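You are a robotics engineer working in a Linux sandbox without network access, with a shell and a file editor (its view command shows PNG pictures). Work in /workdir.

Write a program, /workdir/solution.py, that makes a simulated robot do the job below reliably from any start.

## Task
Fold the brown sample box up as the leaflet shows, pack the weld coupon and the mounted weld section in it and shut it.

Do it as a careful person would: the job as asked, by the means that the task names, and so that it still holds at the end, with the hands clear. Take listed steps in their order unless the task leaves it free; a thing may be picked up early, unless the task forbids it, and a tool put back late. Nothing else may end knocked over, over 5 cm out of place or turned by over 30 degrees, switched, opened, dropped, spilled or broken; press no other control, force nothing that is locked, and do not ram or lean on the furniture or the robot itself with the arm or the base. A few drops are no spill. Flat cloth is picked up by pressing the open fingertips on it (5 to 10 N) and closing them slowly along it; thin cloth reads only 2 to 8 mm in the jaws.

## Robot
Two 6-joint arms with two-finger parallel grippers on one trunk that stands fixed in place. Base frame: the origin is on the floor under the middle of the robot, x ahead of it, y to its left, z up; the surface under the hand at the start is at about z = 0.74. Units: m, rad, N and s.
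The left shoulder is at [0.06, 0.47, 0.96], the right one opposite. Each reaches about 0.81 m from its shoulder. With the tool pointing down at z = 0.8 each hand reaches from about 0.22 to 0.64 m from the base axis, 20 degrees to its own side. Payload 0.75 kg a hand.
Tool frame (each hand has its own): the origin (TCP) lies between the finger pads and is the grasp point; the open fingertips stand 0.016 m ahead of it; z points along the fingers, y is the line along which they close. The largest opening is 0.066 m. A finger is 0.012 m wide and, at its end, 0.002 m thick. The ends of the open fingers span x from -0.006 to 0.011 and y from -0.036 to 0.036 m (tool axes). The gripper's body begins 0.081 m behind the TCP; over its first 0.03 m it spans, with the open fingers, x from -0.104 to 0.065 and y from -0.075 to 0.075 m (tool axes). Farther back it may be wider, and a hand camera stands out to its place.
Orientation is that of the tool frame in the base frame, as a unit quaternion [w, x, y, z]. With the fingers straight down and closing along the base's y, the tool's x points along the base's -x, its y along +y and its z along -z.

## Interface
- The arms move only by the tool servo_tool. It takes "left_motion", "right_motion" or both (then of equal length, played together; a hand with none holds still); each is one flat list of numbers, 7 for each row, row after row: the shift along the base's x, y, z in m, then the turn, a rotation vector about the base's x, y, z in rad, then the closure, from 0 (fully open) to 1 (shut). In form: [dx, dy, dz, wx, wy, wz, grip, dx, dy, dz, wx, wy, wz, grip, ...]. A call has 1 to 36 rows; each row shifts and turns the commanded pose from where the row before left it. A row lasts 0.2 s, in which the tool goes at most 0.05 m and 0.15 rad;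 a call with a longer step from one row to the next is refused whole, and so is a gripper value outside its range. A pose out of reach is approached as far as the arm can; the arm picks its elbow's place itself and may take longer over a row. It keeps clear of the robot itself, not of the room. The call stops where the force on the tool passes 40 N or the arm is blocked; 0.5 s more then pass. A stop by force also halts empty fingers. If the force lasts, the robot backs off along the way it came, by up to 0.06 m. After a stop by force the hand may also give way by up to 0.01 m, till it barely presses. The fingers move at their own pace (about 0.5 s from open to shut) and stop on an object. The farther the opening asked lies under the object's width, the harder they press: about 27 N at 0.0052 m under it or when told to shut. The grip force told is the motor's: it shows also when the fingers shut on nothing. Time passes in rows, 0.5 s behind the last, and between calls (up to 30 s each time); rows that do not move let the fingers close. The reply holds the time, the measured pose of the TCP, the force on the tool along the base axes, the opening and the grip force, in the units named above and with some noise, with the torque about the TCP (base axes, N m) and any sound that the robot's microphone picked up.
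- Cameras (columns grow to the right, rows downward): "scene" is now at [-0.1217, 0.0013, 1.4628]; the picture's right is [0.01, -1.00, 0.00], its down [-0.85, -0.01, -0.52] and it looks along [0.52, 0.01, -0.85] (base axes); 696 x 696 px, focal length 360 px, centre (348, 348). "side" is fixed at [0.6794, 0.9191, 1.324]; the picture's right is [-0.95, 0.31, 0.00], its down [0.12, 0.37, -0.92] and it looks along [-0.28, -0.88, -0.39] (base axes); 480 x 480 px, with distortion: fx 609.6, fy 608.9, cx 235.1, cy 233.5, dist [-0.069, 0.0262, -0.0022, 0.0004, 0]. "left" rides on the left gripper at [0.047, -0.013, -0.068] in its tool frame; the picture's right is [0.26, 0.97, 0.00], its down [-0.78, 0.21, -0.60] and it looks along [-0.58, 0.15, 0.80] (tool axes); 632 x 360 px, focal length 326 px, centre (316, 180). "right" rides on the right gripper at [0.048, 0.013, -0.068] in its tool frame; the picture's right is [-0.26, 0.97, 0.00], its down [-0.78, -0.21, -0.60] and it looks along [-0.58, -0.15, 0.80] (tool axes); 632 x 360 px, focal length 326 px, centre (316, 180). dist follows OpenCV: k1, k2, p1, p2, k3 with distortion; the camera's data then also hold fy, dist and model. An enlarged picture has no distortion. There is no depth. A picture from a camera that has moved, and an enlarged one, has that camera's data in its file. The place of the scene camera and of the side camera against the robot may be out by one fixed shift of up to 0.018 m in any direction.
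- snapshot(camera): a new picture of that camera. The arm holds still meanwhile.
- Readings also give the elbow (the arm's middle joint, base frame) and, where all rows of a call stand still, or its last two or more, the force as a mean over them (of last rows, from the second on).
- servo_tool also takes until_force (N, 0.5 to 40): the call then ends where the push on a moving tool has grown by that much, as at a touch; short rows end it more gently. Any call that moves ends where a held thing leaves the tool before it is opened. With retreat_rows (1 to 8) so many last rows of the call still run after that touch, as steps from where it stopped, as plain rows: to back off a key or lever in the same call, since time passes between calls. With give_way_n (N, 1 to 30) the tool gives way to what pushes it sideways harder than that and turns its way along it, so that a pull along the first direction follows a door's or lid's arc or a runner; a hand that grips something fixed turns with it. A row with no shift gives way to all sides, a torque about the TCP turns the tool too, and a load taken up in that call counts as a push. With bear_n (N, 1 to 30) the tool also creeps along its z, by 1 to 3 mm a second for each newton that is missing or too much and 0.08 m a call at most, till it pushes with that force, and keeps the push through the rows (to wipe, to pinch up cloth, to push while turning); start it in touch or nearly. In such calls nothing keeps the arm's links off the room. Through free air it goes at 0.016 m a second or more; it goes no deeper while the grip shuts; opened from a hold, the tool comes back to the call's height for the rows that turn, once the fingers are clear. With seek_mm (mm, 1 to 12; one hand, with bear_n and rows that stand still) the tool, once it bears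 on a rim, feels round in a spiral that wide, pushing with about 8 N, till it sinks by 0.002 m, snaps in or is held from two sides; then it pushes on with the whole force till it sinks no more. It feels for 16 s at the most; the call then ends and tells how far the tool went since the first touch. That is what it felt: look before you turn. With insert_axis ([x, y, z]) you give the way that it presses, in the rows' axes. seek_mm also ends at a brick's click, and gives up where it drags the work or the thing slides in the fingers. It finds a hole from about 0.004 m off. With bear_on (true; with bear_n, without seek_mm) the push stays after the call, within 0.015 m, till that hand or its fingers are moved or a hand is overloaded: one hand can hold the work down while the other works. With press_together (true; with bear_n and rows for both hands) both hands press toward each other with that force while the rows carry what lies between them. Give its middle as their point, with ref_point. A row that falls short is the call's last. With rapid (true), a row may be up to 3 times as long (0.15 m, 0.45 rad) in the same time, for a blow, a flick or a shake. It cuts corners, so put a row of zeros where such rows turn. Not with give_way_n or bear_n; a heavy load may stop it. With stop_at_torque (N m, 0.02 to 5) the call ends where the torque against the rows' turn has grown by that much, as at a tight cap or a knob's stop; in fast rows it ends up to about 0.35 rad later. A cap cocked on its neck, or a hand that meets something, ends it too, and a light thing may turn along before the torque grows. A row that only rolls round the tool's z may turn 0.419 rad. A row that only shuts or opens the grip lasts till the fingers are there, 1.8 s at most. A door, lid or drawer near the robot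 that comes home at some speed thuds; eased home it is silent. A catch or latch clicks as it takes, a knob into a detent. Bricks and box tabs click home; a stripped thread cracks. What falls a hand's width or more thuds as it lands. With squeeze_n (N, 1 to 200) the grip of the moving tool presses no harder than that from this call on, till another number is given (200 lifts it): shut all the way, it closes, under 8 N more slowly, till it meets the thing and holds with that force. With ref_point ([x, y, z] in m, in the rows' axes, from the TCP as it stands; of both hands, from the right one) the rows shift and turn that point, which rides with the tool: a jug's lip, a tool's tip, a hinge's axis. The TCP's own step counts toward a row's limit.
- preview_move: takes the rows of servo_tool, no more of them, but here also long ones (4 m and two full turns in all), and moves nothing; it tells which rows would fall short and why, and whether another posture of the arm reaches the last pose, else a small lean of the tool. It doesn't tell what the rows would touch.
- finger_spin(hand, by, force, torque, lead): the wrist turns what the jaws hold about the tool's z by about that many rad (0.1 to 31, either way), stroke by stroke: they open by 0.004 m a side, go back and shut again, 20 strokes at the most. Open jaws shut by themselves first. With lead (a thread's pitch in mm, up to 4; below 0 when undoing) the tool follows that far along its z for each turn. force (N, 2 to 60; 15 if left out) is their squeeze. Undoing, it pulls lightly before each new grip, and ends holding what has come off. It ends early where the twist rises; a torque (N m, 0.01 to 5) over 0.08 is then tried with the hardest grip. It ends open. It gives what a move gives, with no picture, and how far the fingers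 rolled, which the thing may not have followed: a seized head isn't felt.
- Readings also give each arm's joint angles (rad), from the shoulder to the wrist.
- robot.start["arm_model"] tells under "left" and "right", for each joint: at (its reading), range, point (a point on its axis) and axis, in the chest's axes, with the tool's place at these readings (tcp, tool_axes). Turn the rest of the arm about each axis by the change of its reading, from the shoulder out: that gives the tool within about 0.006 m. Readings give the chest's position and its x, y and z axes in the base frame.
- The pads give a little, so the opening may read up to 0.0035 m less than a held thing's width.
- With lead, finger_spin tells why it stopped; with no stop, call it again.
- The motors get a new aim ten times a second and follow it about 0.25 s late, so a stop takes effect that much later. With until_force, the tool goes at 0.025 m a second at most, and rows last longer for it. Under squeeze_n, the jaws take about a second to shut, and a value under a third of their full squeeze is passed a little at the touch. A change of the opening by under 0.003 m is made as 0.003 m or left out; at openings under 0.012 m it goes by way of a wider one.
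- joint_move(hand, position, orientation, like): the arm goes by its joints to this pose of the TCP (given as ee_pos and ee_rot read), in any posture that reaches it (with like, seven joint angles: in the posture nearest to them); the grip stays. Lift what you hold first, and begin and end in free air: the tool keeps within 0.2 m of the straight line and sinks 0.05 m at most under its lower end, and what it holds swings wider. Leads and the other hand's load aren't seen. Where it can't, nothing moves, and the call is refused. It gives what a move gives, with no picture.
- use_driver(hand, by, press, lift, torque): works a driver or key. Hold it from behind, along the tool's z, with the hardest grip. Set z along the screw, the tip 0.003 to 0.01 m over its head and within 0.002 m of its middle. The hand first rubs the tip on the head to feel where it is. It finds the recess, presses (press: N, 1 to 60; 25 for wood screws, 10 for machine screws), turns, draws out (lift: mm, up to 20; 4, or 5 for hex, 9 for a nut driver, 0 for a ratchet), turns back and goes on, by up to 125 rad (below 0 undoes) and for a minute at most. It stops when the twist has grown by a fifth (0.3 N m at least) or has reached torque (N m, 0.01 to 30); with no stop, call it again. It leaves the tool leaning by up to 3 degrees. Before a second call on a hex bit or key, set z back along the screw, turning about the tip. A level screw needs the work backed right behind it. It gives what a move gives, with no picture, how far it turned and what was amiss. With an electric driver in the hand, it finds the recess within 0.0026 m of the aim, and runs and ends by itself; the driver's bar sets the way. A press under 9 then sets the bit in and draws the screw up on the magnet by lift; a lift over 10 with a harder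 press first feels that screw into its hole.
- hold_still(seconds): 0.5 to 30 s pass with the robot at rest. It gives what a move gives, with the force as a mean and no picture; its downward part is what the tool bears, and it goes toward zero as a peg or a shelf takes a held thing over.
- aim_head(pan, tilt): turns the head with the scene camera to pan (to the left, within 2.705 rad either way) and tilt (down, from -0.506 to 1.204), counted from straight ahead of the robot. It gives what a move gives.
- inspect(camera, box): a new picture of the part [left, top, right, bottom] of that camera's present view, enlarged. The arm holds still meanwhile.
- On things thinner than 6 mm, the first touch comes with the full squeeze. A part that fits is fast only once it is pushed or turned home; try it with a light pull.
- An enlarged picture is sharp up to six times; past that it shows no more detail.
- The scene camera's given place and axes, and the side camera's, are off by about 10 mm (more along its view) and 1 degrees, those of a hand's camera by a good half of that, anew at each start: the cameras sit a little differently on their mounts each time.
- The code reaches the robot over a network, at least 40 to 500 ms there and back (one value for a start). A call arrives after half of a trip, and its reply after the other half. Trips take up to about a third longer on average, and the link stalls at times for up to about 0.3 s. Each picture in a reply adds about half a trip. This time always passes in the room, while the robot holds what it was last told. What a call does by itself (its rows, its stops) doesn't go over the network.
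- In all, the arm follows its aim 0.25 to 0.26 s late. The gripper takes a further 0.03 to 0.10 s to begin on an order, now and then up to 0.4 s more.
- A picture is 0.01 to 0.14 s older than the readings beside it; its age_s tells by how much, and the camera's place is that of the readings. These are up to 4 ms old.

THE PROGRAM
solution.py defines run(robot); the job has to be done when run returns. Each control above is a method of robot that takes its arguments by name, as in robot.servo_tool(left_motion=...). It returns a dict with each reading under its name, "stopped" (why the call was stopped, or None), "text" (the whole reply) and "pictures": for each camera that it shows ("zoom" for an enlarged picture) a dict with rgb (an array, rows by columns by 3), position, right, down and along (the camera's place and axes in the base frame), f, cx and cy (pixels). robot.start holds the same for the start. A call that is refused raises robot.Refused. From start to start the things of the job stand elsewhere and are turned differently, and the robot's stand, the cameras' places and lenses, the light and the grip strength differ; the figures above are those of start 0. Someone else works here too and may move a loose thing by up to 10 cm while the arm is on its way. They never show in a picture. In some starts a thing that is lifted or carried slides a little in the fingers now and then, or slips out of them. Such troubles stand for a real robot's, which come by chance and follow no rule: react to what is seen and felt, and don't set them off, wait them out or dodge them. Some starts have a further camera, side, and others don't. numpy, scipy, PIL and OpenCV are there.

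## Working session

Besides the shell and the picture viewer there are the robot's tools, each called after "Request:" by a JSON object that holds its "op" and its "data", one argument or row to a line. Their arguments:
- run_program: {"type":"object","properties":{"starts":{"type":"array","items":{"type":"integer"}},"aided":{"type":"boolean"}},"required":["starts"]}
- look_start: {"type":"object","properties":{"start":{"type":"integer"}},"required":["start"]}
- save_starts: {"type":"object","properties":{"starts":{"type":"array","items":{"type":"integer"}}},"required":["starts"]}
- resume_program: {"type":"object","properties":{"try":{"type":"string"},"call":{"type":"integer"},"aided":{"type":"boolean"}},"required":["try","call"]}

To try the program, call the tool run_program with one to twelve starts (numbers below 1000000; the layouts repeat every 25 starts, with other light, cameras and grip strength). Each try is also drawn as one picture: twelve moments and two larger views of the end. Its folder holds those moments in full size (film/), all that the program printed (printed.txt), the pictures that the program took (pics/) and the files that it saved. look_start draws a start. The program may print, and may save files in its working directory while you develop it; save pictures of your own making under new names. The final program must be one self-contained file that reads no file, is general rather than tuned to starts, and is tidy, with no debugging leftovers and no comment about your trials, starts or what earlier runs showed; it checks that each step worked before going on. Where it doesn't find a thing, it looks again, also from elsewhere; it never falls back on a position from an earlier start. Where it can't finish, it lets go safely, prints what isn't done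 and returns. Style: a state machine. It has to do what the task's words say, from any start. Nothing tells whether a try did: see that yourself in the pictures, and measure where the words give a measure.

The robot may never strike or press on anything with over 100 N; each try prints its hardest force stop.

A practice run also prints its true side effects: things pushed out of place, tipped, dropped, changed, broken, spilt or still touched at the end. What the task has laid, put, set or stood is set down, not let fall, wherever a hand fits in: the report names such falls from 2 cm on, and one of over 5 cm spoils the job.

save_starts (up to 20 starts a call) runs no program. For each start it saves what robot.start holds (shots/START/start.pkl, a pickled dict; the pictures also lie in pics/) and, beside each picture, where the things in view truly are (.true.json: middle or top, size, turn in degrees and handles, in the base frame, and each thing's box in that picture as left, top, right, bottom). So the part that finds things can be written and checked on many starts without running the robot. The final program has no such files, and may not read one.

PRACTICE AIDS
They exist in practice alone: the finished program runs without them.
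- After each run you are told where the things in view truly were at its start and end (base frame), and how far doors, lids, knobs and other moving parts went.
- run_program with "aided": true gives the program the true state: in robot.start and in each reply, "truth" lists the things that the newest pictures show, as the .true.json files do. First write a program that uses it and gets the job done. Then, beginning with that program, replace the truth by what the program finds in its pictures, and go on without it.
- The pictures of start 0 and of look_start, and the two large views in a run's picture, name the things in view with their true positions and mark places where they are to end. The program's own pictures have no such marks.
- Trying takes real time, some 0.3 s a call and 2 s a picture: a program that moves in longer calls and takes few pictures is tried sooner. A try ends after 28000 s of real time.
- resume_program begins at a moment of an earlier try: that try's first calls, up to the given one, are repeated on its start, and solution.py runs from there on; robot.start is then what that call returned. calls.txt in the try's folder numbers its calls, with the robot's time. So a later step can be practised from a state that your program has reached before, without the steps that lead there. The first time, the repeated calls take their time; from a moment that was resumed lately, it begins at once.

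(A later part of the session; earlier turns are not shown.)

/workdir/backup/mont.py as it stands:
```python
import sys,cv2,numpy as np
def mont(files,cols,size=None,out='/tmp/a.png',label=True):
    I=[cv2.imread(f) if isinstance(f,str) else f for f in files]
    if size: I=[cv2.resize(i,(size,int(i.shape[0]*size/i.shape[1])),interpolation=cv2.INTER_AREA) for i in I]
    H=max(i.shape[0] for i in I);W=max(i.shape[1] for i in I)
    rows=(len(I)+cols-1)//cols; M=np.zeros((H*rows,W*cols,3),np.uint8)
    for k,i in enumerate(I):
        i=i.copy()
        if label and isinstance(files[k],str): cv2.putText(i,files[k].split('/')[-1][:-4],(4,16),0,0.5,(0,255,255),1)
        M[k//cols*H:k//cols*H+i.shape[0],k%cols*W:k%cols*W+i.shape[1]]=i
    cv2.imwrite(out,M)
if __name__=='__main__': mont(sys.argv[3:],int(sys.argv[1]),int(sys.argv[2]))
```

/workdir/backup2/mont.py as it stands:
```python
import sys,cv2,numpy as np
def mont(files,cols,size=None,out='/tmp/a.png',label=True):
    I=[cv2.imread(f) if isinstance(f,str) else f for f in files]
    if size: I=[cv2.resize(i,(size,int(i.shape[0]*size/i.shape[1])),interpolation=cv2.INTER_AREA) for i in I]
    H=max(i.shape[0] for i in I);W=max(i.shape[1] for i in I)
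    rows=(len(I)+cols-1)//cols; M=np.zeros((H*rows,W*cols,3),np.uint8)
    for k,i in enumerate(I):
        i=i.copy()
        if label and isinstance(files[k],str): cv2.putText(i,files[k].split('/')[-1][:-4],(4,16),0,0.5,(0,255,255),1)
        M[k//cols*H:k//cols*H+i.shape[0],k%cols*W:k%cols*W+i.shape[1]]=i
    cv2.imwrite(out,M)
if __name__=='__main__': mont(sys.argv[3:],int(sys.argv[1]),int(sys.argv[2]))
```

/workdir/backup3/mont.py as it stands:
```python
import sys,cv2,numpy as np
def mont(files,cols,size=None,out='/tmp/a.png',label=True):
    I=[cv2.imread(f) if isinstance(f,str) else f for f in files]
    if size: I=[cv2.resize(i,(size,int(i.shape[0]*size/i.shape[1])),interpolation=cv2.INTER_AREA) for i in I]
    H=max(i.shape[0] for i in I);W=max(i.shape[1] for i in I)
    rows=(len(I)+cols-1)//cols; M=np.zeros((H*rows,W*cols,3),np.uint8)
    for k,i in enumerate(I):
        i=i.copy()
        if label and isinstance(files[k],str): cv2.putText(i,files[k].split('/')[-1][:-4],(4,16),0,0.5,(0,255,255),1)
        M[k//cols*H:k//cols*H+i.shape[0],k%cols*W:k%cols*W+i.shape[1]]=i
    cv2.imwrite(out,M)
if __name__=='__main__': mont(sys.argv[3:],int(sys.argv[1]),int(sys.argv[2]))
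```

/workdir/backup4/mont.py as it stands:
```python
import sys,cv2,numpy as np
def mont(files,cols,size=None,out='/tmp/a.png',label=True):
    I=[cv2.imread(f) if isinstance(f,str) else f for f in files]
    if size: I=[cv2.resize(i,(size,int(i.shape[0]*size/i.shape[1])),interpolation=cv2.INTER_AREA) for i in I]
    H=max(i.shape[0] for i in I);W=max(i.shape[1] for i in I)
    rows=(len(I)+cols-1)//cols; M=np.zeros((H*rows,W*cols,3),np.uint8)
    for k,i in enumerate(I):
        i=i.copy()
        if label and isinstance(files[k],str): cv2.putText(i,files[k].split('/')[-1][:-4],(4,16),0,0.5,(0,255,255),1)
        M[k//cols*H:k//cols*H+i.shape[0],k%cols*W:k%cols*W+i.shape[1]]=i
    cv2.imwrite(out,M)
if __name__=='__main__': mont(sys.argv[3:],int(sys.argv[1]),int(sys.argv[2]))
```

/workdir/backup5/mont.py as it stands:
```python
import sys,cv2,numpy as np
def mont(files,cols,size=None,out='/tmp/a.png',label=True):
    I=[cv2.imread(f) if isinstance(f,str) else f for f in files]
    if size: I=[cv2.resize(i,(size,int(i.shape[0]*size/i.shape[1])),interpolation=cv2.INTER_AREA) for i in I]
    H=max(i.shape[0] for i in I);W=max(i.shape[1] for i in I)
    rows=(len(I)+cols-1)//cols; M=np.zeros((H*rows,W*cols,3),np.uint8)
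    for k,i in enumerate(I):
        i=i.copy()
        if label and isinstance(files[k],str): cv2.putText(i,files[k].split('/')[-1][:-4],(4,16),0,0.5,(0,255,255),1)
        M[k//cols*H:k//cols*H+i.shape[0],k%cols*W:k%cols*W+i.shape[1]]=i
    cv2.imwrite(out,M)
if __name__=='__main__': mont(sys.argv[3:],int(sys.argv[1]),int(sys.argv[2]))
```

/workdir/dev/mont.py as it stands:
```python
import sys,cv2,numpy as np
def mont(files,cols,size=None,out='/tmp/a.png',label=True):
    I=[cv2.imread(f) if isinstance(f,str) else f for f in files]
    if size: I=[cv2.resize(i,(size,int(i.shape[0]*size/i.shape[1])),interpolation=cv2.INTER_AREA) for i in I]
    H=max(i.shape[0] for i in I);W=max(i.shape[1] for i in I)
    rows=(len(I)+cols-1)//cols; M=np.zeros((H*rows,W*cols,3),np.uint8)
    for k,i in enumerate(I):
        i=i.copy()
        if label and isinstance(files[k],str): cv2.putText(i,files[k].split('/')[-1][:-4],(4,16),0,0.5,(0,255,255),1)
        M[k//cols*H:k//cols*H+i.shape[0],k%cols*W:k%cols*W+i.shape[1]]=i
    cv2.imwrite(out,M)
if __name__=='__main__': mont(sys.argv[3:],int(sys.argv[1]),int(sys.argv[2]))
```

```bash
cd /workdir/dev; cat j_main.py; cat i_eyes.py
```

```text
# ---------------------------------------------------------------- the state machine

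def folding(box, name, top, hold=8):
    if box.angles[name] >= 50:
        return Crimp(box, name, top + 3, hold)
    return FoldOver(box, name, top, hold) if box.angles["lid"] >= 16 or PANELS[name].parent == "lid" else RaiseLid(box)


def both(part, least, job, *arguments):
    return [(f"{side} {part}", least, job, (f"{side} {part}", *arguments)) for side in ("right", "left")]


# The leaflet's folds. Those of a stage may come in any order: the crease, the least angle that will do, the job and its arguments.
STAGES = (both("side", 81, folding, 152),
          both("front ear", 72, FoldEar, 160),
          [("front wall", 28, folding, ("front wall", 88, 3))],
          [("inner wall", 76, RollFront, ())],
          both("back ear", 72, FoldEar, 160),
          [*both("wing", 87, folding, 157), ("flap", 48, folding, ("flap", 120, 4))],
          [("back wall", 13, CreaseBack, ())])
HEAD_AIMS = ((0.0, 0.95), (-0.25, 0.85), (0.25, 1.05))
EASY, HARD, TRIES, OPTIONAL_TRIES, DOUBT = 2.0, 3.0, 8, 3, 15


class Stuck(Exception):
    """The job cannot be finished."""


class Packer:
    """Each state is a method that returns the next one."""

    def __init__(self, robot):
        self.hands = Hands(robot)
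        self.eyes, self.tries = Eyes(self.hands), Counter()
        self.fixtures, self.box, self.place, self.items, self.folded = Room(), Box(), None, {}, set()
        self.job, self.plan, self.goal, self.barred, self.calibrated = None, None, None, [], False

    def run(self):
        state = self.survey
        while state:
            try:
                state = state()
            except (Trouble, self.hands.robot.Refused, ValueError, QhullError, cv2.error) as trouble:
                print(f"{state.__name__}: {trouble}")
                state = self.recover
            except Stuck as reason:
                print(f"cannot go on: {reason}")
                state = self.give_up

    def count(self, what, most=TRIES):
        self.tries[what] += 1
        if self.tries[what] > most:
            raise Stuck(f"'{what}' has been tried {most} times")

    @property
    def loose(self):
        return [item for item in self.items.values() if item.base == TABLE]

    @property
    def room(self):
        return Room(self.fixtures.edges, self.fixtures.things[1:] + [item.solid for item in self.loose])

    @property
    def missing(self):
        return [name for name in SIZES if name not in self.items]

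    @property
    def unpacked(self):
        return [name for name in SIZES if name in self.missing or not self.items[name].stowed(self.place)]

    def open_stages(self):
        """The folds that are still to be made. One that was good before has to have opened beyond doubt."""
        stages = [[(name, job, arguments) for name, least, job, arguments in stage
                   if self.box.angles[name] < least - DOUBT * (name in self.folded) or name == "inner wall"]
                  for stage in STAGES[4 * self.box.rolled:]]
        self.folded = set(CREASES) - {name for stage in stages for name, *_ in stage}
        return [] if self.box.shut else [stage for stage in stages if stage]

    def open_jobs(self):
        """The jobs that may come next."""
        if self.box.rolled and "click" not in self.hands.sounds and self.tries[SeatTabs.name] < OPTIONAL_TRIES:
            return [SeatTabs(self.box)]
        for stage in self.open_stages():
            return [job(self.box, *arguments) for _, job, arguments in stage]
        astray = [self.items[name] for name in self.unpacked if name in self.items]
        nudges = [Nudge(self.loaded(set(SIZES) - {item.name}), item.name, self.place.of(item.place)) for item in astray if item.base > TABLE]
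        return ([job for job in nudges if self.tries[job.name] < OPTIONAL_TRIES]
                or [packing(self.box, item, self.loose) for item in self.loose] or [Shut(self.box) for _ in range(not self.missing)])

    def loaded(self, names):
        inside = [item for name, item in self.items.items() if name in names and item.base > TABLE]
        return Box(self.box.angles, [self.place.local(item.solid.points) for item in inside])

    def search(self, jobs, room, limit):
        """The best place to which the box can be slid for one of these jobs: its cost, the way there and the job."""
        routes, best = Routes(room, self.box, self.place, self.barred), (np.inf, None, None)
        for bound in np.unique(np.minimum(limit, (2.4, 3.4, 5, WORST))):
            for job in jobs:
                cost, goal = job.best_place(room, routes.places(), min(bound, best[0]))
                if goal:
                    best = (cost, routes.way_to(goal), job)
            if best[1]:
                break
        return best

    def survey(self):
        self.count("find the blank")
        self.hands.home()
        self.eyes.aim(*HEAD_AIMS[(self.tries["find the blank"] - 1) % len(HEAD_AIMS)])
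        self.place, self.fixtures = self.eyes.survey()
        return self.calibrate

    def calibrate(self):
        self.place = self.eyes.calibrate(self.fixtures)
        self.fixtures, self.calibrated = self.eyes.map_room(self.place), True
        return self.look

    def look(self):
        job, old = self.job, self.place
        self.box, self.place = self.eyes.find_box(self.box, job.outcome if job else self.box, job.way if job else [old], self.fixtures)
        carried = {name: Item(name, self.place.then(old.of(item.place)), item.base) for name, item in self.items.items() if item.base > TABLE}
        self.job, self.items = None, self.eyes.find_items(self.box, self.place, self.fixtures, {**self.items, **carried})
        self.box = self.loaded(SIZES)
        if self.missing and self.tries["find the items"] < 2:
            return self.seek
        return self.move if self.goal and self.place.apart(self.goal) > 0.03 else self.choose

    def seek(self):
        self.count("find the items")
        self.hands.work_at(self.place, self.box, self.room)
        self.items.update(self.eyes.seek_items(self.missing, self.place, self.fixtures))
        return self.look

    def choose(self):
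        if self.box.shut:
            return self.finish
        jobs, room, self.goal = self.open_jobs(), self.room, None
        if not jobs:
            return self.seek
        self.job, self.plan = min(((job, job.plan(room, self.place)) for job in jobs), key=lambda pair: pair[1].cost)
        here = self.plan.cost - 0.5 * self.tries["new place"]
        if here > EASY and self.tries["new place"] < 8:
            cost, way, _ = self.search(jobs, room, min(here, WORST))
            cost = np.inf if self.barred else min(cost, here)
            if cost > HARD and self.loose:
                _, freed, job = self.search(jobs, self.fixtures, min(cost - 1, WORST))
                if freed and (self.plan_parking(freed, job) or self.plan_parking(freed[:len(freed) // 2 + 1], job)):
                    return self.work
            if way:
                self.tries["new place"] += 1
                self.job, self.goal, self.tries["slide"] = None, way[-1], 0
                return self.move
        if not self.plan.hand and self.job.optional:
            self.tries[self.job.name] = OPTIONAL_TRIES
            return self.choose
        if not self.plan.hand:
            raise Stuck(f"the hands cannot reach the box for '{self.job.name}'")
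        self.count(self.job.name)
        self.tries["new place"], self.barred = 0, []
        return self.work

    def plan_parking(self, way, job):
        """Plans to set aside the item that is most in the way of this move and this job."""
        swept = thinned(np.vstack([way[-1].world(job.sweep), *(place.world(self.box.cloud()) for place in way)]) * [1, 1, 0], 0.02)

        def distance(point):
            return np.linalg.norm(swept[:, :2] - point[:2], axis=1).min()

        bare = self.eyes.bare_table(np.array(list(product(np.arange(0.3, 0.7, 0.03), np.arange(-0.48, 0.5, 0.03)))))
        for item in sorted(self.loose, key=lambda item: distance(item.place.p)):
            room, spots = self.room.without(item.solid), []
            for x, y in bare:
                at = np.array([[x, y, TABLE + 0.01]])
                if room.inside(at) > 0.055 and room.gap(at) > 0.075 and distance(at[0]) > max(0.05, distance(item.place.p) + 0.03):
                    reach = min(np.linalg.norm(shoulder[:2] - (x, y)) for shoulder in SHOULDER.values())
                    cramped, far = max(0, 0.22 - distance(at[0])), max(0, reach - 0.63)
                    spots.append((np.linalg.norm(item.place.p[:2] - (x, y)) + 8 * (cramped + far), x, y))
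            targets = [(self.place.of(Place(x, y, item.place.yaw + rad(swing))), cost + abs(swing) / 200)
                       for cost, x, y in sorted(spots)[:40] for swing in (0, 45, -45)]
            if targets and self.tries["park " + item.name] < 4:
                parking = Transfer(self.box, item, self.loose, targets, TABLE)
                plan = parking.plan(self.room, self.place)
                if plan.hand:
                    self.tries["park " + item.name] += 1
                    self.job, self.plan = parking, plan
                    return True
        return False

    def move(self):
        self.tries["slide"] += 1
        way = Routes(self.room, self.box, self.place, self.barred).way_to(self.goal)
        job, self.plan = sliding(self.box, self.room, way)
        if not self.plan.hand:
            self.barred += way[1:2]
        if not self.plan.hand or self.tries["slide"] > TRIES:
            return self.choose
        self.job = job
        return self.work

    def work(self):
        hands, job, plan = self.hands, self.job, self.plan
        job.way = job.way or [self.place]
        hands.work_at(self.place, self.box, job.room(self.room))
        hands.hover(plan.strokes)
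        if self.tries["things moved"] < 3 and (self.eyes.sees_change(self.box, self.place, self.loose, self.fixtures)
                                               or not job.lines_up(self.eyes, plan)):
            self.tries.update({"things moved": 1, job.name: -1})
            self.items.pop(job.name, None)
            self.job = None
        else:
            self.tries["things moved"] = 0
            try:
                job.perform(hands, plan.hand, plan.worker, plan.holder)
                self.items.update({item.name: item for item in job.moved(self.place, plan)})
            except Trouble as trouble:
                print(f"{job.name}: {trouble}")
                job.give_up(hands, plan)
            hands.work_at(job.way[-1], job.outcome, job.room(self.room))
        hands.leave(*plan.strokes)
        return self.look

    def recover(self):
        self.count("recover", 12)
        self.hands.free()
        return self.look if self.calibrated else self.survey

    def finish(self):
        self.hands.wait(10)
        self.box, self.place = self.eyes.find_box(self.box, self.box, [self.place], self.fixtures)
        if not self.box.shut:
            return self.look
        if self.loose or self.missing:
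            raise Stuck("an item lies outside the shut box")
        print("done: the box is folded, packed and shut")

    def give_up(self):
        with suppress(Trouble, self.hands.robot.Refused):
            self.hands.free()
        undone = [f"fold the {name}" for stage in self.open_stages() for name, *_ in stage] + [f"pack the {name}" for name in self.unpacked]
        print("not done:", ", ".join(undone + ["shut the box"] * (not self.box.shut)))


def run(robot):
    Packer(robot).run()


# ---------------------------------------------------------------- looking

LOOKOUTS = ((0.3, 0.36, 25), (0.42, 0.28, 0), (0.38, 0.08, 0), (0.3, 0.1, 25), (0.28, 0.16, 10))


class Eyes:
    """The cameras, and what has been learnt of their faults."""

    def __init__(self, hands):
        self.hands, self.robot = hands, hands.robot
        self.fault, self.wide, self.colours, self.overview, self.wrists = np.zeros(6), None, None, None, {}

    def aim(self, pan, tilt):
        self.hands.update(self.robot.aim_head(pan=pan, tilt=tilt))
        self.fault, self.wide = np.zeros(6), View(self.robot.snapshot(camera="scene")["pictures"]["scene"])

    def picture(self, points, margin=0.0):
        """An enlarged picture of these points and their surroundings."""
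        wide = self.wide.shifted(self.fault)
        uv = wide.project(points)
        half = min(np.ptp(uv, axis=0).max() / 2 + margin * wide.f / 0.9, wide.size.min() / 2 - 1)
        middle = np.clip((uv.min(0) + uv.max(0)) / 2, half, wide.size - half)
        return self.robot.inspect(camera="scene", box=[int(x) for x in (*(middle - half), *(middle + half))])["pictures"]["zoom"]

    def view(self, points, margin=0.0):
        return hide_robot(View(self.picture(points, margin)).shifted(self.fault), self.hands.arms)

    def hand_view(self, hand):
        """A view from one hand's camera, and the colours as that camera has them."""
        arm, (mount, fingers, colours) = self.hands.arms[hand], self.wrists[hand]
        view = View(self.robot.snapshot(camera=hand)["pictures"][hand])
        view.p, view.R, view.hidden = arm.p + arm.R @ mount[0], arm.R @ mount[1], fingers
        return view, colours

    def sight_blank(self):
        """A sighting of the flat blank, and the estimate (as in `adjust`) that it leads to."""
        plane = Plane(self.view(NEARBY))
        self.colours = Colours([plane])
        places = find_blank(plane, self.colours)
        picture, found = self.picture(places[0].world(Box().cloud()), 0.05), []
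        for place in places:
            sighting = Sighting(View(picture))
            sighting.view.hidden = hide_robot(View(picture).shifted(self.fault), self.hands.arms).hidden
            x = np.r_[place.p[:2], place.yaw, self.fault, np.zeros(34)]
            sighting.measure(x, True)
            found.append((sighting, x))
        sighting, x = max(found, key=lambda pair: pair[0].fits)
        if sighting.fits < 0.7:
            raise Trouble("the flat blank is not to be seen")
        return sighting, adjust([sighting], x)

    def survey(self):
        """The blank's place and the room, as well as the scene camera alone can tell them."""
        x = self.sight_blank()[1]
        self.fault = x[3:9]
        return Place(*x[:3]), self.map_room(Place(*x[:3]))

    def map_room(self, place):
        view = self.view(NEARBY)
        score, leaflet = find_leaflet(Plane(view), self.colours)
        things = [leaflet.world(LEAFLET)] if score > 0.15 else []
        for corners in things:
            cover(view.hidden, view, corners)
        return Room(find_table(Plane(view), self.colours, place), [Solid(corners, 1) for corners in things])

    def tour(self, hand, place, room):
        """Sightings of the blank by one hand's camera."""
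        arm, shots = self.hands.arms[hand], []
        for joints in viewpoints(hand, place, room):
            self.hands.travel({hand: (joints, 0.0)})
            self.hands.wait(0.5)
            shots.append((self.robot.snapshot(camera=hand)["pictures"][hand], arm.reading))
        self.hands.home(hand)
        mask = finger_mask([picture for picture, _ in shots])
        mount = fit_mount(View(shots[0][0]), shots[0][1], mask)
        sightings = [Sighting(View(picture), hand, reading, mount) for picture, reading in shots]
        fingers = np.float32(cv2.dilate(mask[::2, ::2], np.ones((9, 9))))
        for sighting in sightings:
            sighting.view.hidden = fingers
        self.wrists[hand] = mount, fingers, Colours([Plane(sighting.view) for sighting in sightings])
        return sightings

    def calibrate(self, room):
        """Finds the faults of the scene camera and of both arms from many views of the blank; returns the blank's place."""
        first, x = self.sight_blank()
        self.hands.work_at(Place(*x[:3]), Box(), room)
        sightings = [first, *(sighting for hand in HANDS for sighting in self.tour(hand, Place(*x[:3]), room))]
        if Place(*self.sight_blank()[1][:3]).apart(Place(*x[:3])) > 0.005:
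            raise Trouble("the blank has been moved")
        for rough in (True, False):
            for sighting in sightings[1:]:
                sighting.measure(x, rough)
            x = adjust(sightings, x)
        agreed = Counter(s.hand for s in sightings if s.fits > 0.6 and np.linalg.norm(s.misses(x)) < 8)
        if min(agreed[hand] for hand in HANDS) < 4:
            raise Trouble("the cameras do not agree about the blank")
        self.fault = x[3:9]
        for hand, arm in self.hands.arms.items():
            arm.calibrate(faults_of(hand, x))
        return Place(*x[:3])

    def find_box(self, before, after, way, room):
        """The box's shape and place after a job that was to bring it from one shape to the other, and along this way."""
        self.overview = self.view(NEARBY)
        wide, (shapes, changed) = Fit(self.overview, self.colours, room), hypotheses(before, after)
        any_turn = [Place(*way[-1].p[:2], yaw) for yaw in rad(np.arange(0, 360, 5))]
        for guesses, changing in ((guesses_along(way), changed), (any_turn, CREASES)):
            starts = [(box, wide.search(box, guesses)) for box in shapes]
            close = Fit(self.view(np.vstack([place.world(box.cloud()) for box, place in starts]), 0.04), self.colours, room)
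            box, place = close.best(starts, changing)
            if close.agreement(box, place) > 0.72:
                return box, place
        raise Trouble("the box is not to be made out")

    def spot(self, name, view, colours, place, room, known=None, closer=None):
        """The item, if this view shows it. Unless it lies where it is known to, it is looked at more closely."""
        view = copy(view)
        for _ in range(3):
            score, at = find_item(name, view, colours, room)
            if score < 0.15:
                break
            rough = Item(name, at, TABLE + CARD * all(abs(place.local(at.p)) < 0.085))
            if known and known.measured and cdist(rough.corners, known.corners).min(1).max() < 0.009:
                return known
            score, at = find_item(name, closer(rough.corners, 0.06) if closer else view, colours, room, rough)
            if score > (0.35 if rough.round else 0.52):
                return Item(name, at, rough.base, True)
            view.hidden = cover(view.hidden.copy(), view, rough.corners)
        return None

    def find_items(self, box, place, room, known):
        """The items that the last overview shows, and those that it neither shows nor misses at their known places."""
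        items = {name: item for name, item in known.items() if not vacant(item, self.overview, self.colours, box.at(place))}
        for name in () if box.shut and len(items) == len(SIZES) else SIZES:
            items[name] = self.spot(name, self.overview, self.colours, place, room, items.get(name), self.view) or items.get(name)
        return {name: item for name, item in items.items() if item}

    def seek_items(self, names, place, room):
        """Looks for items with the hands' cameras, from several places above the table."""
        items = {}
        for hand, (x, y, lean) in product(HANDS, LOOKOUTS):
            R = turn(1, rad(lean)) @ frame(-UP, np.array([0.0, 1.0, 0.0]))
            joints = inverse(hand, np.array([x, y * np.sign(SHOULDER[hand][1]), TABLE + 0.27]), R)
            if len(items) < len(names) and self.hands.clearance(hand, [joints], 0.0) > 0.04:
                self.hands.travel({hand: (joints, 0.0)})
                self.hands.wait(0.5)
                view, colours = self.hand_view(hand)
                found = (self.spot(name, view, colours, place, room) for name in names if name not in items)
                items.update({item.name: item for item in found if item})
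            if (x, y, lean) == LOOKOUTS[-1]:
                self.hands.home(hand)
        return items

    def bare_table(self, spots):
        """Those of these spots round which the last overview shows nothing but table."""
        around = spots[:, None] + ring(0.02, 0.05)
        uv = self.overview.project(np.dstack([around, np.full(around.shape[:2], TABLE)]))
        return spots[sample(np.float32(self.colours.on_table(self.overview)) * (1 - self.overview.hidden), uv).mean(1) > 0.92]

    def sees_change(self, box, place, items, room):
        """Whether the box or one of these items is no longer where it was."""
        view = self.view(NEARBY)
        return (any(vacant(item, view, self.colours, box.at(place)) for item in items)
                or Fit(view, self.colours, room).strayed(box, place))
```

```bash
cd /workdir/dev; ls /workdir/pics | head -30; ls /workdir/dev/*.png 2>/dev/null | head
```

```text
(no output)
```

```bash
cd /workdir/dev; sed -n 300,500p d_ops.py; grep -n "def overhang" -A6 c_plan.py
```

```text
        workers = (Stroke(R, side, 0.0, edge + UP * (overhang(R, side, 0) - CARD / 2), cost + (along / 0.08) ** 2)
                   for R, side, cost in lifting_orientations(self.out) for along, edge in edges.items())
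        routes = [(np.array([spot(x, 103)]), abs(x) / 80) for x in (-45, 0, 45)]
        super().__init__(box.folded({"lid": 20}), Choices(workers, boxes, ("flap",)), pressing(routes, boxes[-1:]))

    def perform(self, hands, hand, worker, holder):
        arm, out = hands.arms[hand], self.out
        hands.press(other(hand), holder.path[0], 20)
        spokes = np.outer(np.cos(rad(self.angles)), out) + np.outer(np.sin(rad(self.angles)), UP)
        height, start = spokes[0][2] * self.radius, worker.path[0] + out * 0.008
        if height < 0.012:
            hands.touch({hand: start - UP * height})
        else:
            hands.move({hand: [dict(to=start - UP * 0.01, step=0.02)]})
        hands.meet_edge(hand, -spokes[0], self.FORCE)
        hinge = arm.tip - spokes[0] * self.radius
        hands.move({hand: [dict(to=hinge + r * self.radius, push=-self.FORCE * r) for r in spokes[1:]]})
        hands.wait(3)
        hands.move({hand: [dict(push=np.zeros(3), rows=3, heading=out)], other(hand): [dict(push=-20 * UP, rows=3)]})
        hands.let_go(hand, by=out * 0.05 + UP * 0.02)
        hands.let_go(other(hand))


class FoldOver(Job):
    """Rocks the box on its raised lid to get a finger under a flat panel, then folds that panel up and over."""

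    def __init__(self, box, name, top, hold=8):
        self.name, self.top, self.hold = name, top, hold
        panel = self.panel = PANELS[name]
        self.on_lid, lid = panel.parent == "lid", box.angles["lid"] + box.angles["back wall"]
        whole_front = name == "front wall"
        length = 0.0997 if whole_front else panel.length
        self.radius, self.down = length - 0.013, box.rocked(lid) if self.on_lid else box
        tilt = deg(np.arcsin(0.026 / abs(panel.at(length, panel.rim)[1] - PANELS["lid"].hinge[1])))
        rocked = box.rocked(np.clip(lid - tilt if self.on_lid else tilt + FLEX, 0, lid))
        angles = np.linspace(0, top, 5)[1:]
        boxes = [rocked, rocked] + [self.down.folded({name: a}) for a in angles]
        workers = []
        for along in panel.rim + np.array([0, -0.18, 0.18]) * panel.width:
            under = np.array([self.down.point(panel.parent, panel.at(d, along, -CARD / 2)) for d in (length + 0.012, self.radius)])
            arc = [self.place(a, along) for a in angles]
            for R, side, lean, cost in ramp_orientations(panel.axis, -panel.out, 18 if whole_front else 28):
                workers.append(Stroke(R, side, 0.0, [*(under + UP * overhang(R, side, 0)), *arc],
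                                      cost + ((along - panel.rim) / 0.06) ** 2, lean=lean, along=along))
        touched = (name, "inner wall", *(n for n, p in PANELS.items() if p.parent == name))
        routes = []
        for a in (0.015, -0.03):
            for b in (-0.035, 0, 0.035):
                at = PANELS[panel.parent].corners.mean(0) + UP * CARD / 2 + panel.out * a + panel.axis * b
                first = at if self.on_lid else flat(0, 205)
                routes.append((np.array([box.point("lid", first), rocked.point("lid", first), self.down.point(panel.parent, at)]),
                               ((a - 0.015) / 0.07) ** 2 + (b / 0.07) ** 2))
        super().__init__(box.creased(name, top), Choices(workers, boxes, touched), pressing(routes, [box, rocked, boxes[-1]]),
                         (([0, 1, -2], slice(None)), (slice(0, -2), [2])))

    def place(self, angle, along):
        return self.down.folded({self.name: angle}).point(self.name, self.panel.at(self.radius, along, -0.0024))

    def perform(self, hands, hand, worker, holder):
        helper, out = other(hand), self.panel.out
        hands.move({helper: [dict(to=holder.path[0] + UP * 0.012), dict(to=holder.path[1], step=0.008)]})
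        hands.settle(helper, tries=1)
        hands.touch({hand: worker.path[0]})
        level = UP * (hands.arms[hand].tip[2] - worker.path[0][2])
        outside, under = worker.path[:2] + level
        hands.move({hand: [dict(to=outside + UP * 0.005, heading=UP, rows=2), dict(to=under + UP * 0.003, step=0.008)]})
        hands.settle(hand, within=0.0015, tries=1)
        hands.move({hand: [dict(to=under, push=-6 * UP, rows=2)]})
        if not self.on_lid:
            hands.move({helper: [dict(to=holder.path[0], step=0.008), dict(to=holder.path[0] + UP * 0.035),
                                 dict(to=holder.path[2] + UP * 0.07)]})
        hands.press(helper, holder.path[2], 26)

        def waypoint(angle, load):
            normal = rad(max(angle, 85 - worker.lean))
            force = load * CREASE * self.panel.width / self.radius
            return dict(to=self.place(angle, worker.along) + level, push=force * (UP * np.cos(normal) - out * np.sin(normal)), rows=2)

        hands.sweep(hand, waypoint, np.linspace(0, self.top, 8), self.hold, self.top * 0.45)
        hands.let_go(hand, by=out * 0.02)
        hands.let_go(helper, by=holder.path[0] - holder.path[2] + UP * 0.01 if self.on_lid else UP * 0.02)


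class FoldEar(Job):
    """Pinches the ear of a standing side and turns it round its crease, into the box."""

    GRIP = 0.5

    def __init__(self, box, name, top):
        self.name, panel = name, PANELS[name]
        inward, along = -PANELS[panel.parent].out, -panel.out
        self.angles = np.linspace(box.angles[name], top, 9)
        boxes = [box] + [box.folded({panel.parent: 89 if box.rolled else UPRIGHT, name: a}) for a in self.angles]
        middle = panel.at(0.039) + inward * 0.0005
        path = [b.point(name, middle) for b in boxes]
        frames = np.array([b.frame(name)[0] for b in boxes])
        workers = [Stroke(frames @ frame(inward + panel.out * np.tan(rad(skew)), side * UP), 0, [self.GRIP] + [1.0] * len(self.angles),
                          path, (skew / 20) ** 2) for skew in (0, 10, -10, 20, -20) for side in (-1, 1)]
        routes = [(np.array([inward * x + along * y + spot(0, 0)]), (x / 0.12) ** 2 + (y / 0.15) ** 2)
                  for x in (0, 0.045) for y in (-0.02, 0.02, 0.06)]
        super().__init__(box.creased(name, top).folded({panel.parent: 90}),
                         Choices(workers, boxes, (name, panel.parent)), pressing(routes, boxes[-1:]))

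    def perform(self, hands, hand, worker, holder):
        hands.press(other(hand), holder.path[0], 14)
        hands.pinch(hand, worker.path[0])
        way = [dict(to=to, R=R) for to, R in zip(worker.path[1:], worker.turns[1:])]
        hands.move({hand: way})
        hands.wait(4)
        back = [w for w, angle in zip(way, self.angles) if angle > 0.5 * self.angles[-1]]
        hands.move({hand: back[::-1] + [dict(grip=self.GRIP, rows=2)]})
        hands.let_go(*HANDS)


class RollFront(Job):
    """Pushes the front wall upright, rolls the inner wall over the ears and pinches it home."""

    name, GRIP = "inner wall", 0.15
    # The leading fingertip's y and z and the opening, in mm; the push inward and downward, in N.
    ROLL = ((-78, 66, 56, 6, 1), (-68, 62, 56, 7, 4), (-57, 58, 56, 6, 6), (-51, 45, 56, 3, 7), (-46, 40, 36, 6, 9), (-48, 28, 33, 4, 9))

    def __init__(self, box):
        panel, now = PANELS["inner wall"], box.angles["wall top"] + box.angles["inner wall"]
        rising = [box.folded({"front wall": a}) for a in np.linspace(min(box.angles["front wall"] + 25, 80), 90, 3)]
        pushed = panel.at(np.interp(now, (5, 30), (0.024, 0.006)), 0, -CARD / 2)
        arc = np.array([b.point("inner wall", pushed) for b in rising])
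        edge = box.point("inner wall", panel.at(panel.length))
        start = np.array([0, box.cloud()[:, 1].min() - 0.022, min(edge[2] - 0.02, arc[0, 2])])
        path = np.array([start, *arc, *(spot(0, y, z) for y, z, *_ in self.ROLL[2:4])])
        workers = [Stroke(frame(turn(1, rad(skew)) @ -UP, np.array([0.0, side, 0.0])), side, self.GRIP, path + [x, 0, 0],
                          (skew / 25) ** 2 + (x / 0.04) ** 2) for x in (-0.02, 0, 0.02) for skew in (0, 14, -14, 28, -28) for side in (-1, 1)]
        routes = [(np.array([spot(x, y)]), (x / 80) ** 2 + ((y - 50) / 80) ** 2) for x in (-30, 0, 30) for y in (50, 100)]
        boxes = [box, *rising, *(rising[-1].folded({"wall top": top, "inner wall": 14}) for top in (65, 92))]
        front = ("front wall", "wall top", "inner wall", "right front ear", "left front ear")
        super().__init__(box.folded(dict.fromkeys((*front, "right side", "left side"), 90)),
                         Choices(workers, boxes, front), pressing(routes, boxes[-2:-1]))

    def perform(self, hands, hand, worker, holder):
        arm, helper, x = hands.arms[hand], other(hand), worker.path[0][0] / MM
        hands.press(helper, holder.path[0], 22)
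        hands.sounds = ""
        hands.move({hand: [dict(to=worker.path[0], step=0.025)]})
        hands.settle(hand, within=0.002, tries=1)
        hands.move({hand: [dict(to=to, push=np.array([0, 3.0, 0]), rows=2) for to in worker.path[1:4]]})
        for y, z, gap, inward, down in self.ROLL[:3] + self.ROLL:
            grip = 1 - gap * MM / OPENING
            to = spot(x, y, z) + worker.R @ (arm.point - fingertip(worker.side, grip))
            hands.move({hand: [dict(to=to, grip=grip, push=np.array([0.0, inward, -down]), rows=3)]})
            arm.correct(0.5)
        if arm.error[2] > 0.012:
            raise Trouble("the inner wall does not go down behind the ears")
        arm.point, arm.bias, low = TIP, np.zeros(6), spot(x, -78, 6)
        hands.move({hand: [dict(to=low + [0, 0.007, 0], grip=0.55, push=-9 * UP, rows=6)], helper: [dict(push=-16 * UP, rows=2)]})
        if arm.error[2] > 0:
            hands.move({hand: [dict(push=-18 * UP, rows=3)]})
        hands.move({hand: [dict(push=np.zeros(3), heading=UP, rows=2), dict(to=low, grip=1.0, rows=5)]})
        upright = frame(worker.R[:, 2] * [1, 0, 1], worker.R[:, 1] * [0, 1, 0])
        for back in (-6, -9, -11, -11):
            for lean in (13, back):
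                hands.move({hand: [dict(R=turn(0, rad(lean)) @ upright, rows=4)]})
            if "click" in hands.sounds:
                break
        hands.move({hand: [dict(R=upright, grip=0.85, rows=4), dict(grip=0.7, rows=3), dict(grip=0.1, rows=3)]})
        hands.let_go(*HANDS)

    def give_up(self, hands, plan):
        hands.move({plan.hand: [dict(grip=0.0, rows=3)]})
        hands.let_go(plan.hand, by=UP * 0.07)
        hands.let_go(other(plan.hand))


class SeatTabs(Job):
    """Leans the fingers on the rolled wall's top, which sends its tabs into their slots."""

    name, optional = "tabs", True

    def __init__(self, box):
        strokes = (Stroke(R, 0, 1.0, [spot(x, -58, 46)], (x / 60) ** 2 + 4 * (0.83 - R[1, 2])) for x in (-30, 0, 30) for R in FROM_THE_FRONT)
        super().__init__(box, Choices(strokes, [box], ("front wall", "wall top", "inner wall")))

    def perform(self, hands, hand, worker, holder):
        hands.press(hand, worker.path[0], 22)
        hands.let_go(hand, by=np.array([0, -0.008, 0.016]))


class Crimp(Job):
    """Pushes a panel that already stands farther over, so that it springs back less."""

    def __init__(self, box, name, top, hold=8):
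        self.name, self.hold, panel = name, hold, PANELS[name]
        self.panel, self.radius = panel, panel.length - 0.013
        self.down = box.rocked(box.angles["lid"] + box.angles["back wall"]) if panel.parent == "lid" else box
        self.angles = np.linspace(box.angles[name], top, 5)
        boxes = [self.down.folded({name: a}) for a in (self.angles[0], *self.angles)]
        workers = []
        for along in panel.rim + np.array([0, -0.18, 0.18]) * panel.width:
            arc, cost = [self.place(a, along) for a in self.angles], ((along - panel.rim) / 0.06) ** 2
            workers += [Stroke(R, 0, 1.0, [arc[0] + panel.out * 0.022, *arc], cost + 3 * (0.6 + R[:, 2] @ panel.out) ** 2, along=along)
                        for R in PRESSING if R[:, 2] @ panel.out < -0.2]
        routes = [(np.array([b.point(panel.parent, at) for b in (box, self.down)]), ((a - 0.015) / 0.07) ** 2 + (k / 0.07) ** 2)
                  for a in (0.015, -0.03) for k in (-0.035, 0, 0.035)
24:def overhang(R, side, grip):
25-    """How far the lowest corner of a fingertip lies under its inner edge."""
26-    corners = np.vstack([FINGER[s].corners - TIP for s in ((side,) if side else (-1, 1))])
27-    return -(corners @ R[2]).min()
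28-
29-
30-def crowding(gap, wanted):
```

```bash
cd /workdir; ls pics; find . -iname "*leaf*" | head; ls runs | head -8; ls runs/00[1-3]*/ runs/00[1-3]*/pics | head -60
```

```text
003_start16
004_start16
005_start10
006_start10
007_start10
008_start10
009_start10
010_start10
runs/003_start16/:
calls.txt
film
film.png
pics
printed.txt
solution.py

runs/003_start16/pics:
000_left.json
000_left.png
000_right.json
000_right.png
000_scene.json
000_scene.png
000_side.json
000_side.png
002_scene.json
002_scene.png
003_zoom.json
003_zoom.png
004_zoom.json
004_zoom.png
005_zoom.json
005_zoom.png
006_zoom.json
006_zoom.png
007_zoom.json
007_zoom.png
008_zoom.json
008_zoom.png
```

```bash
cd /workdir/dev; python3 mont.py 3 400 ../runs/003_start16/pics/00[3-8]_zoom.png
```

```text
(no output)
```

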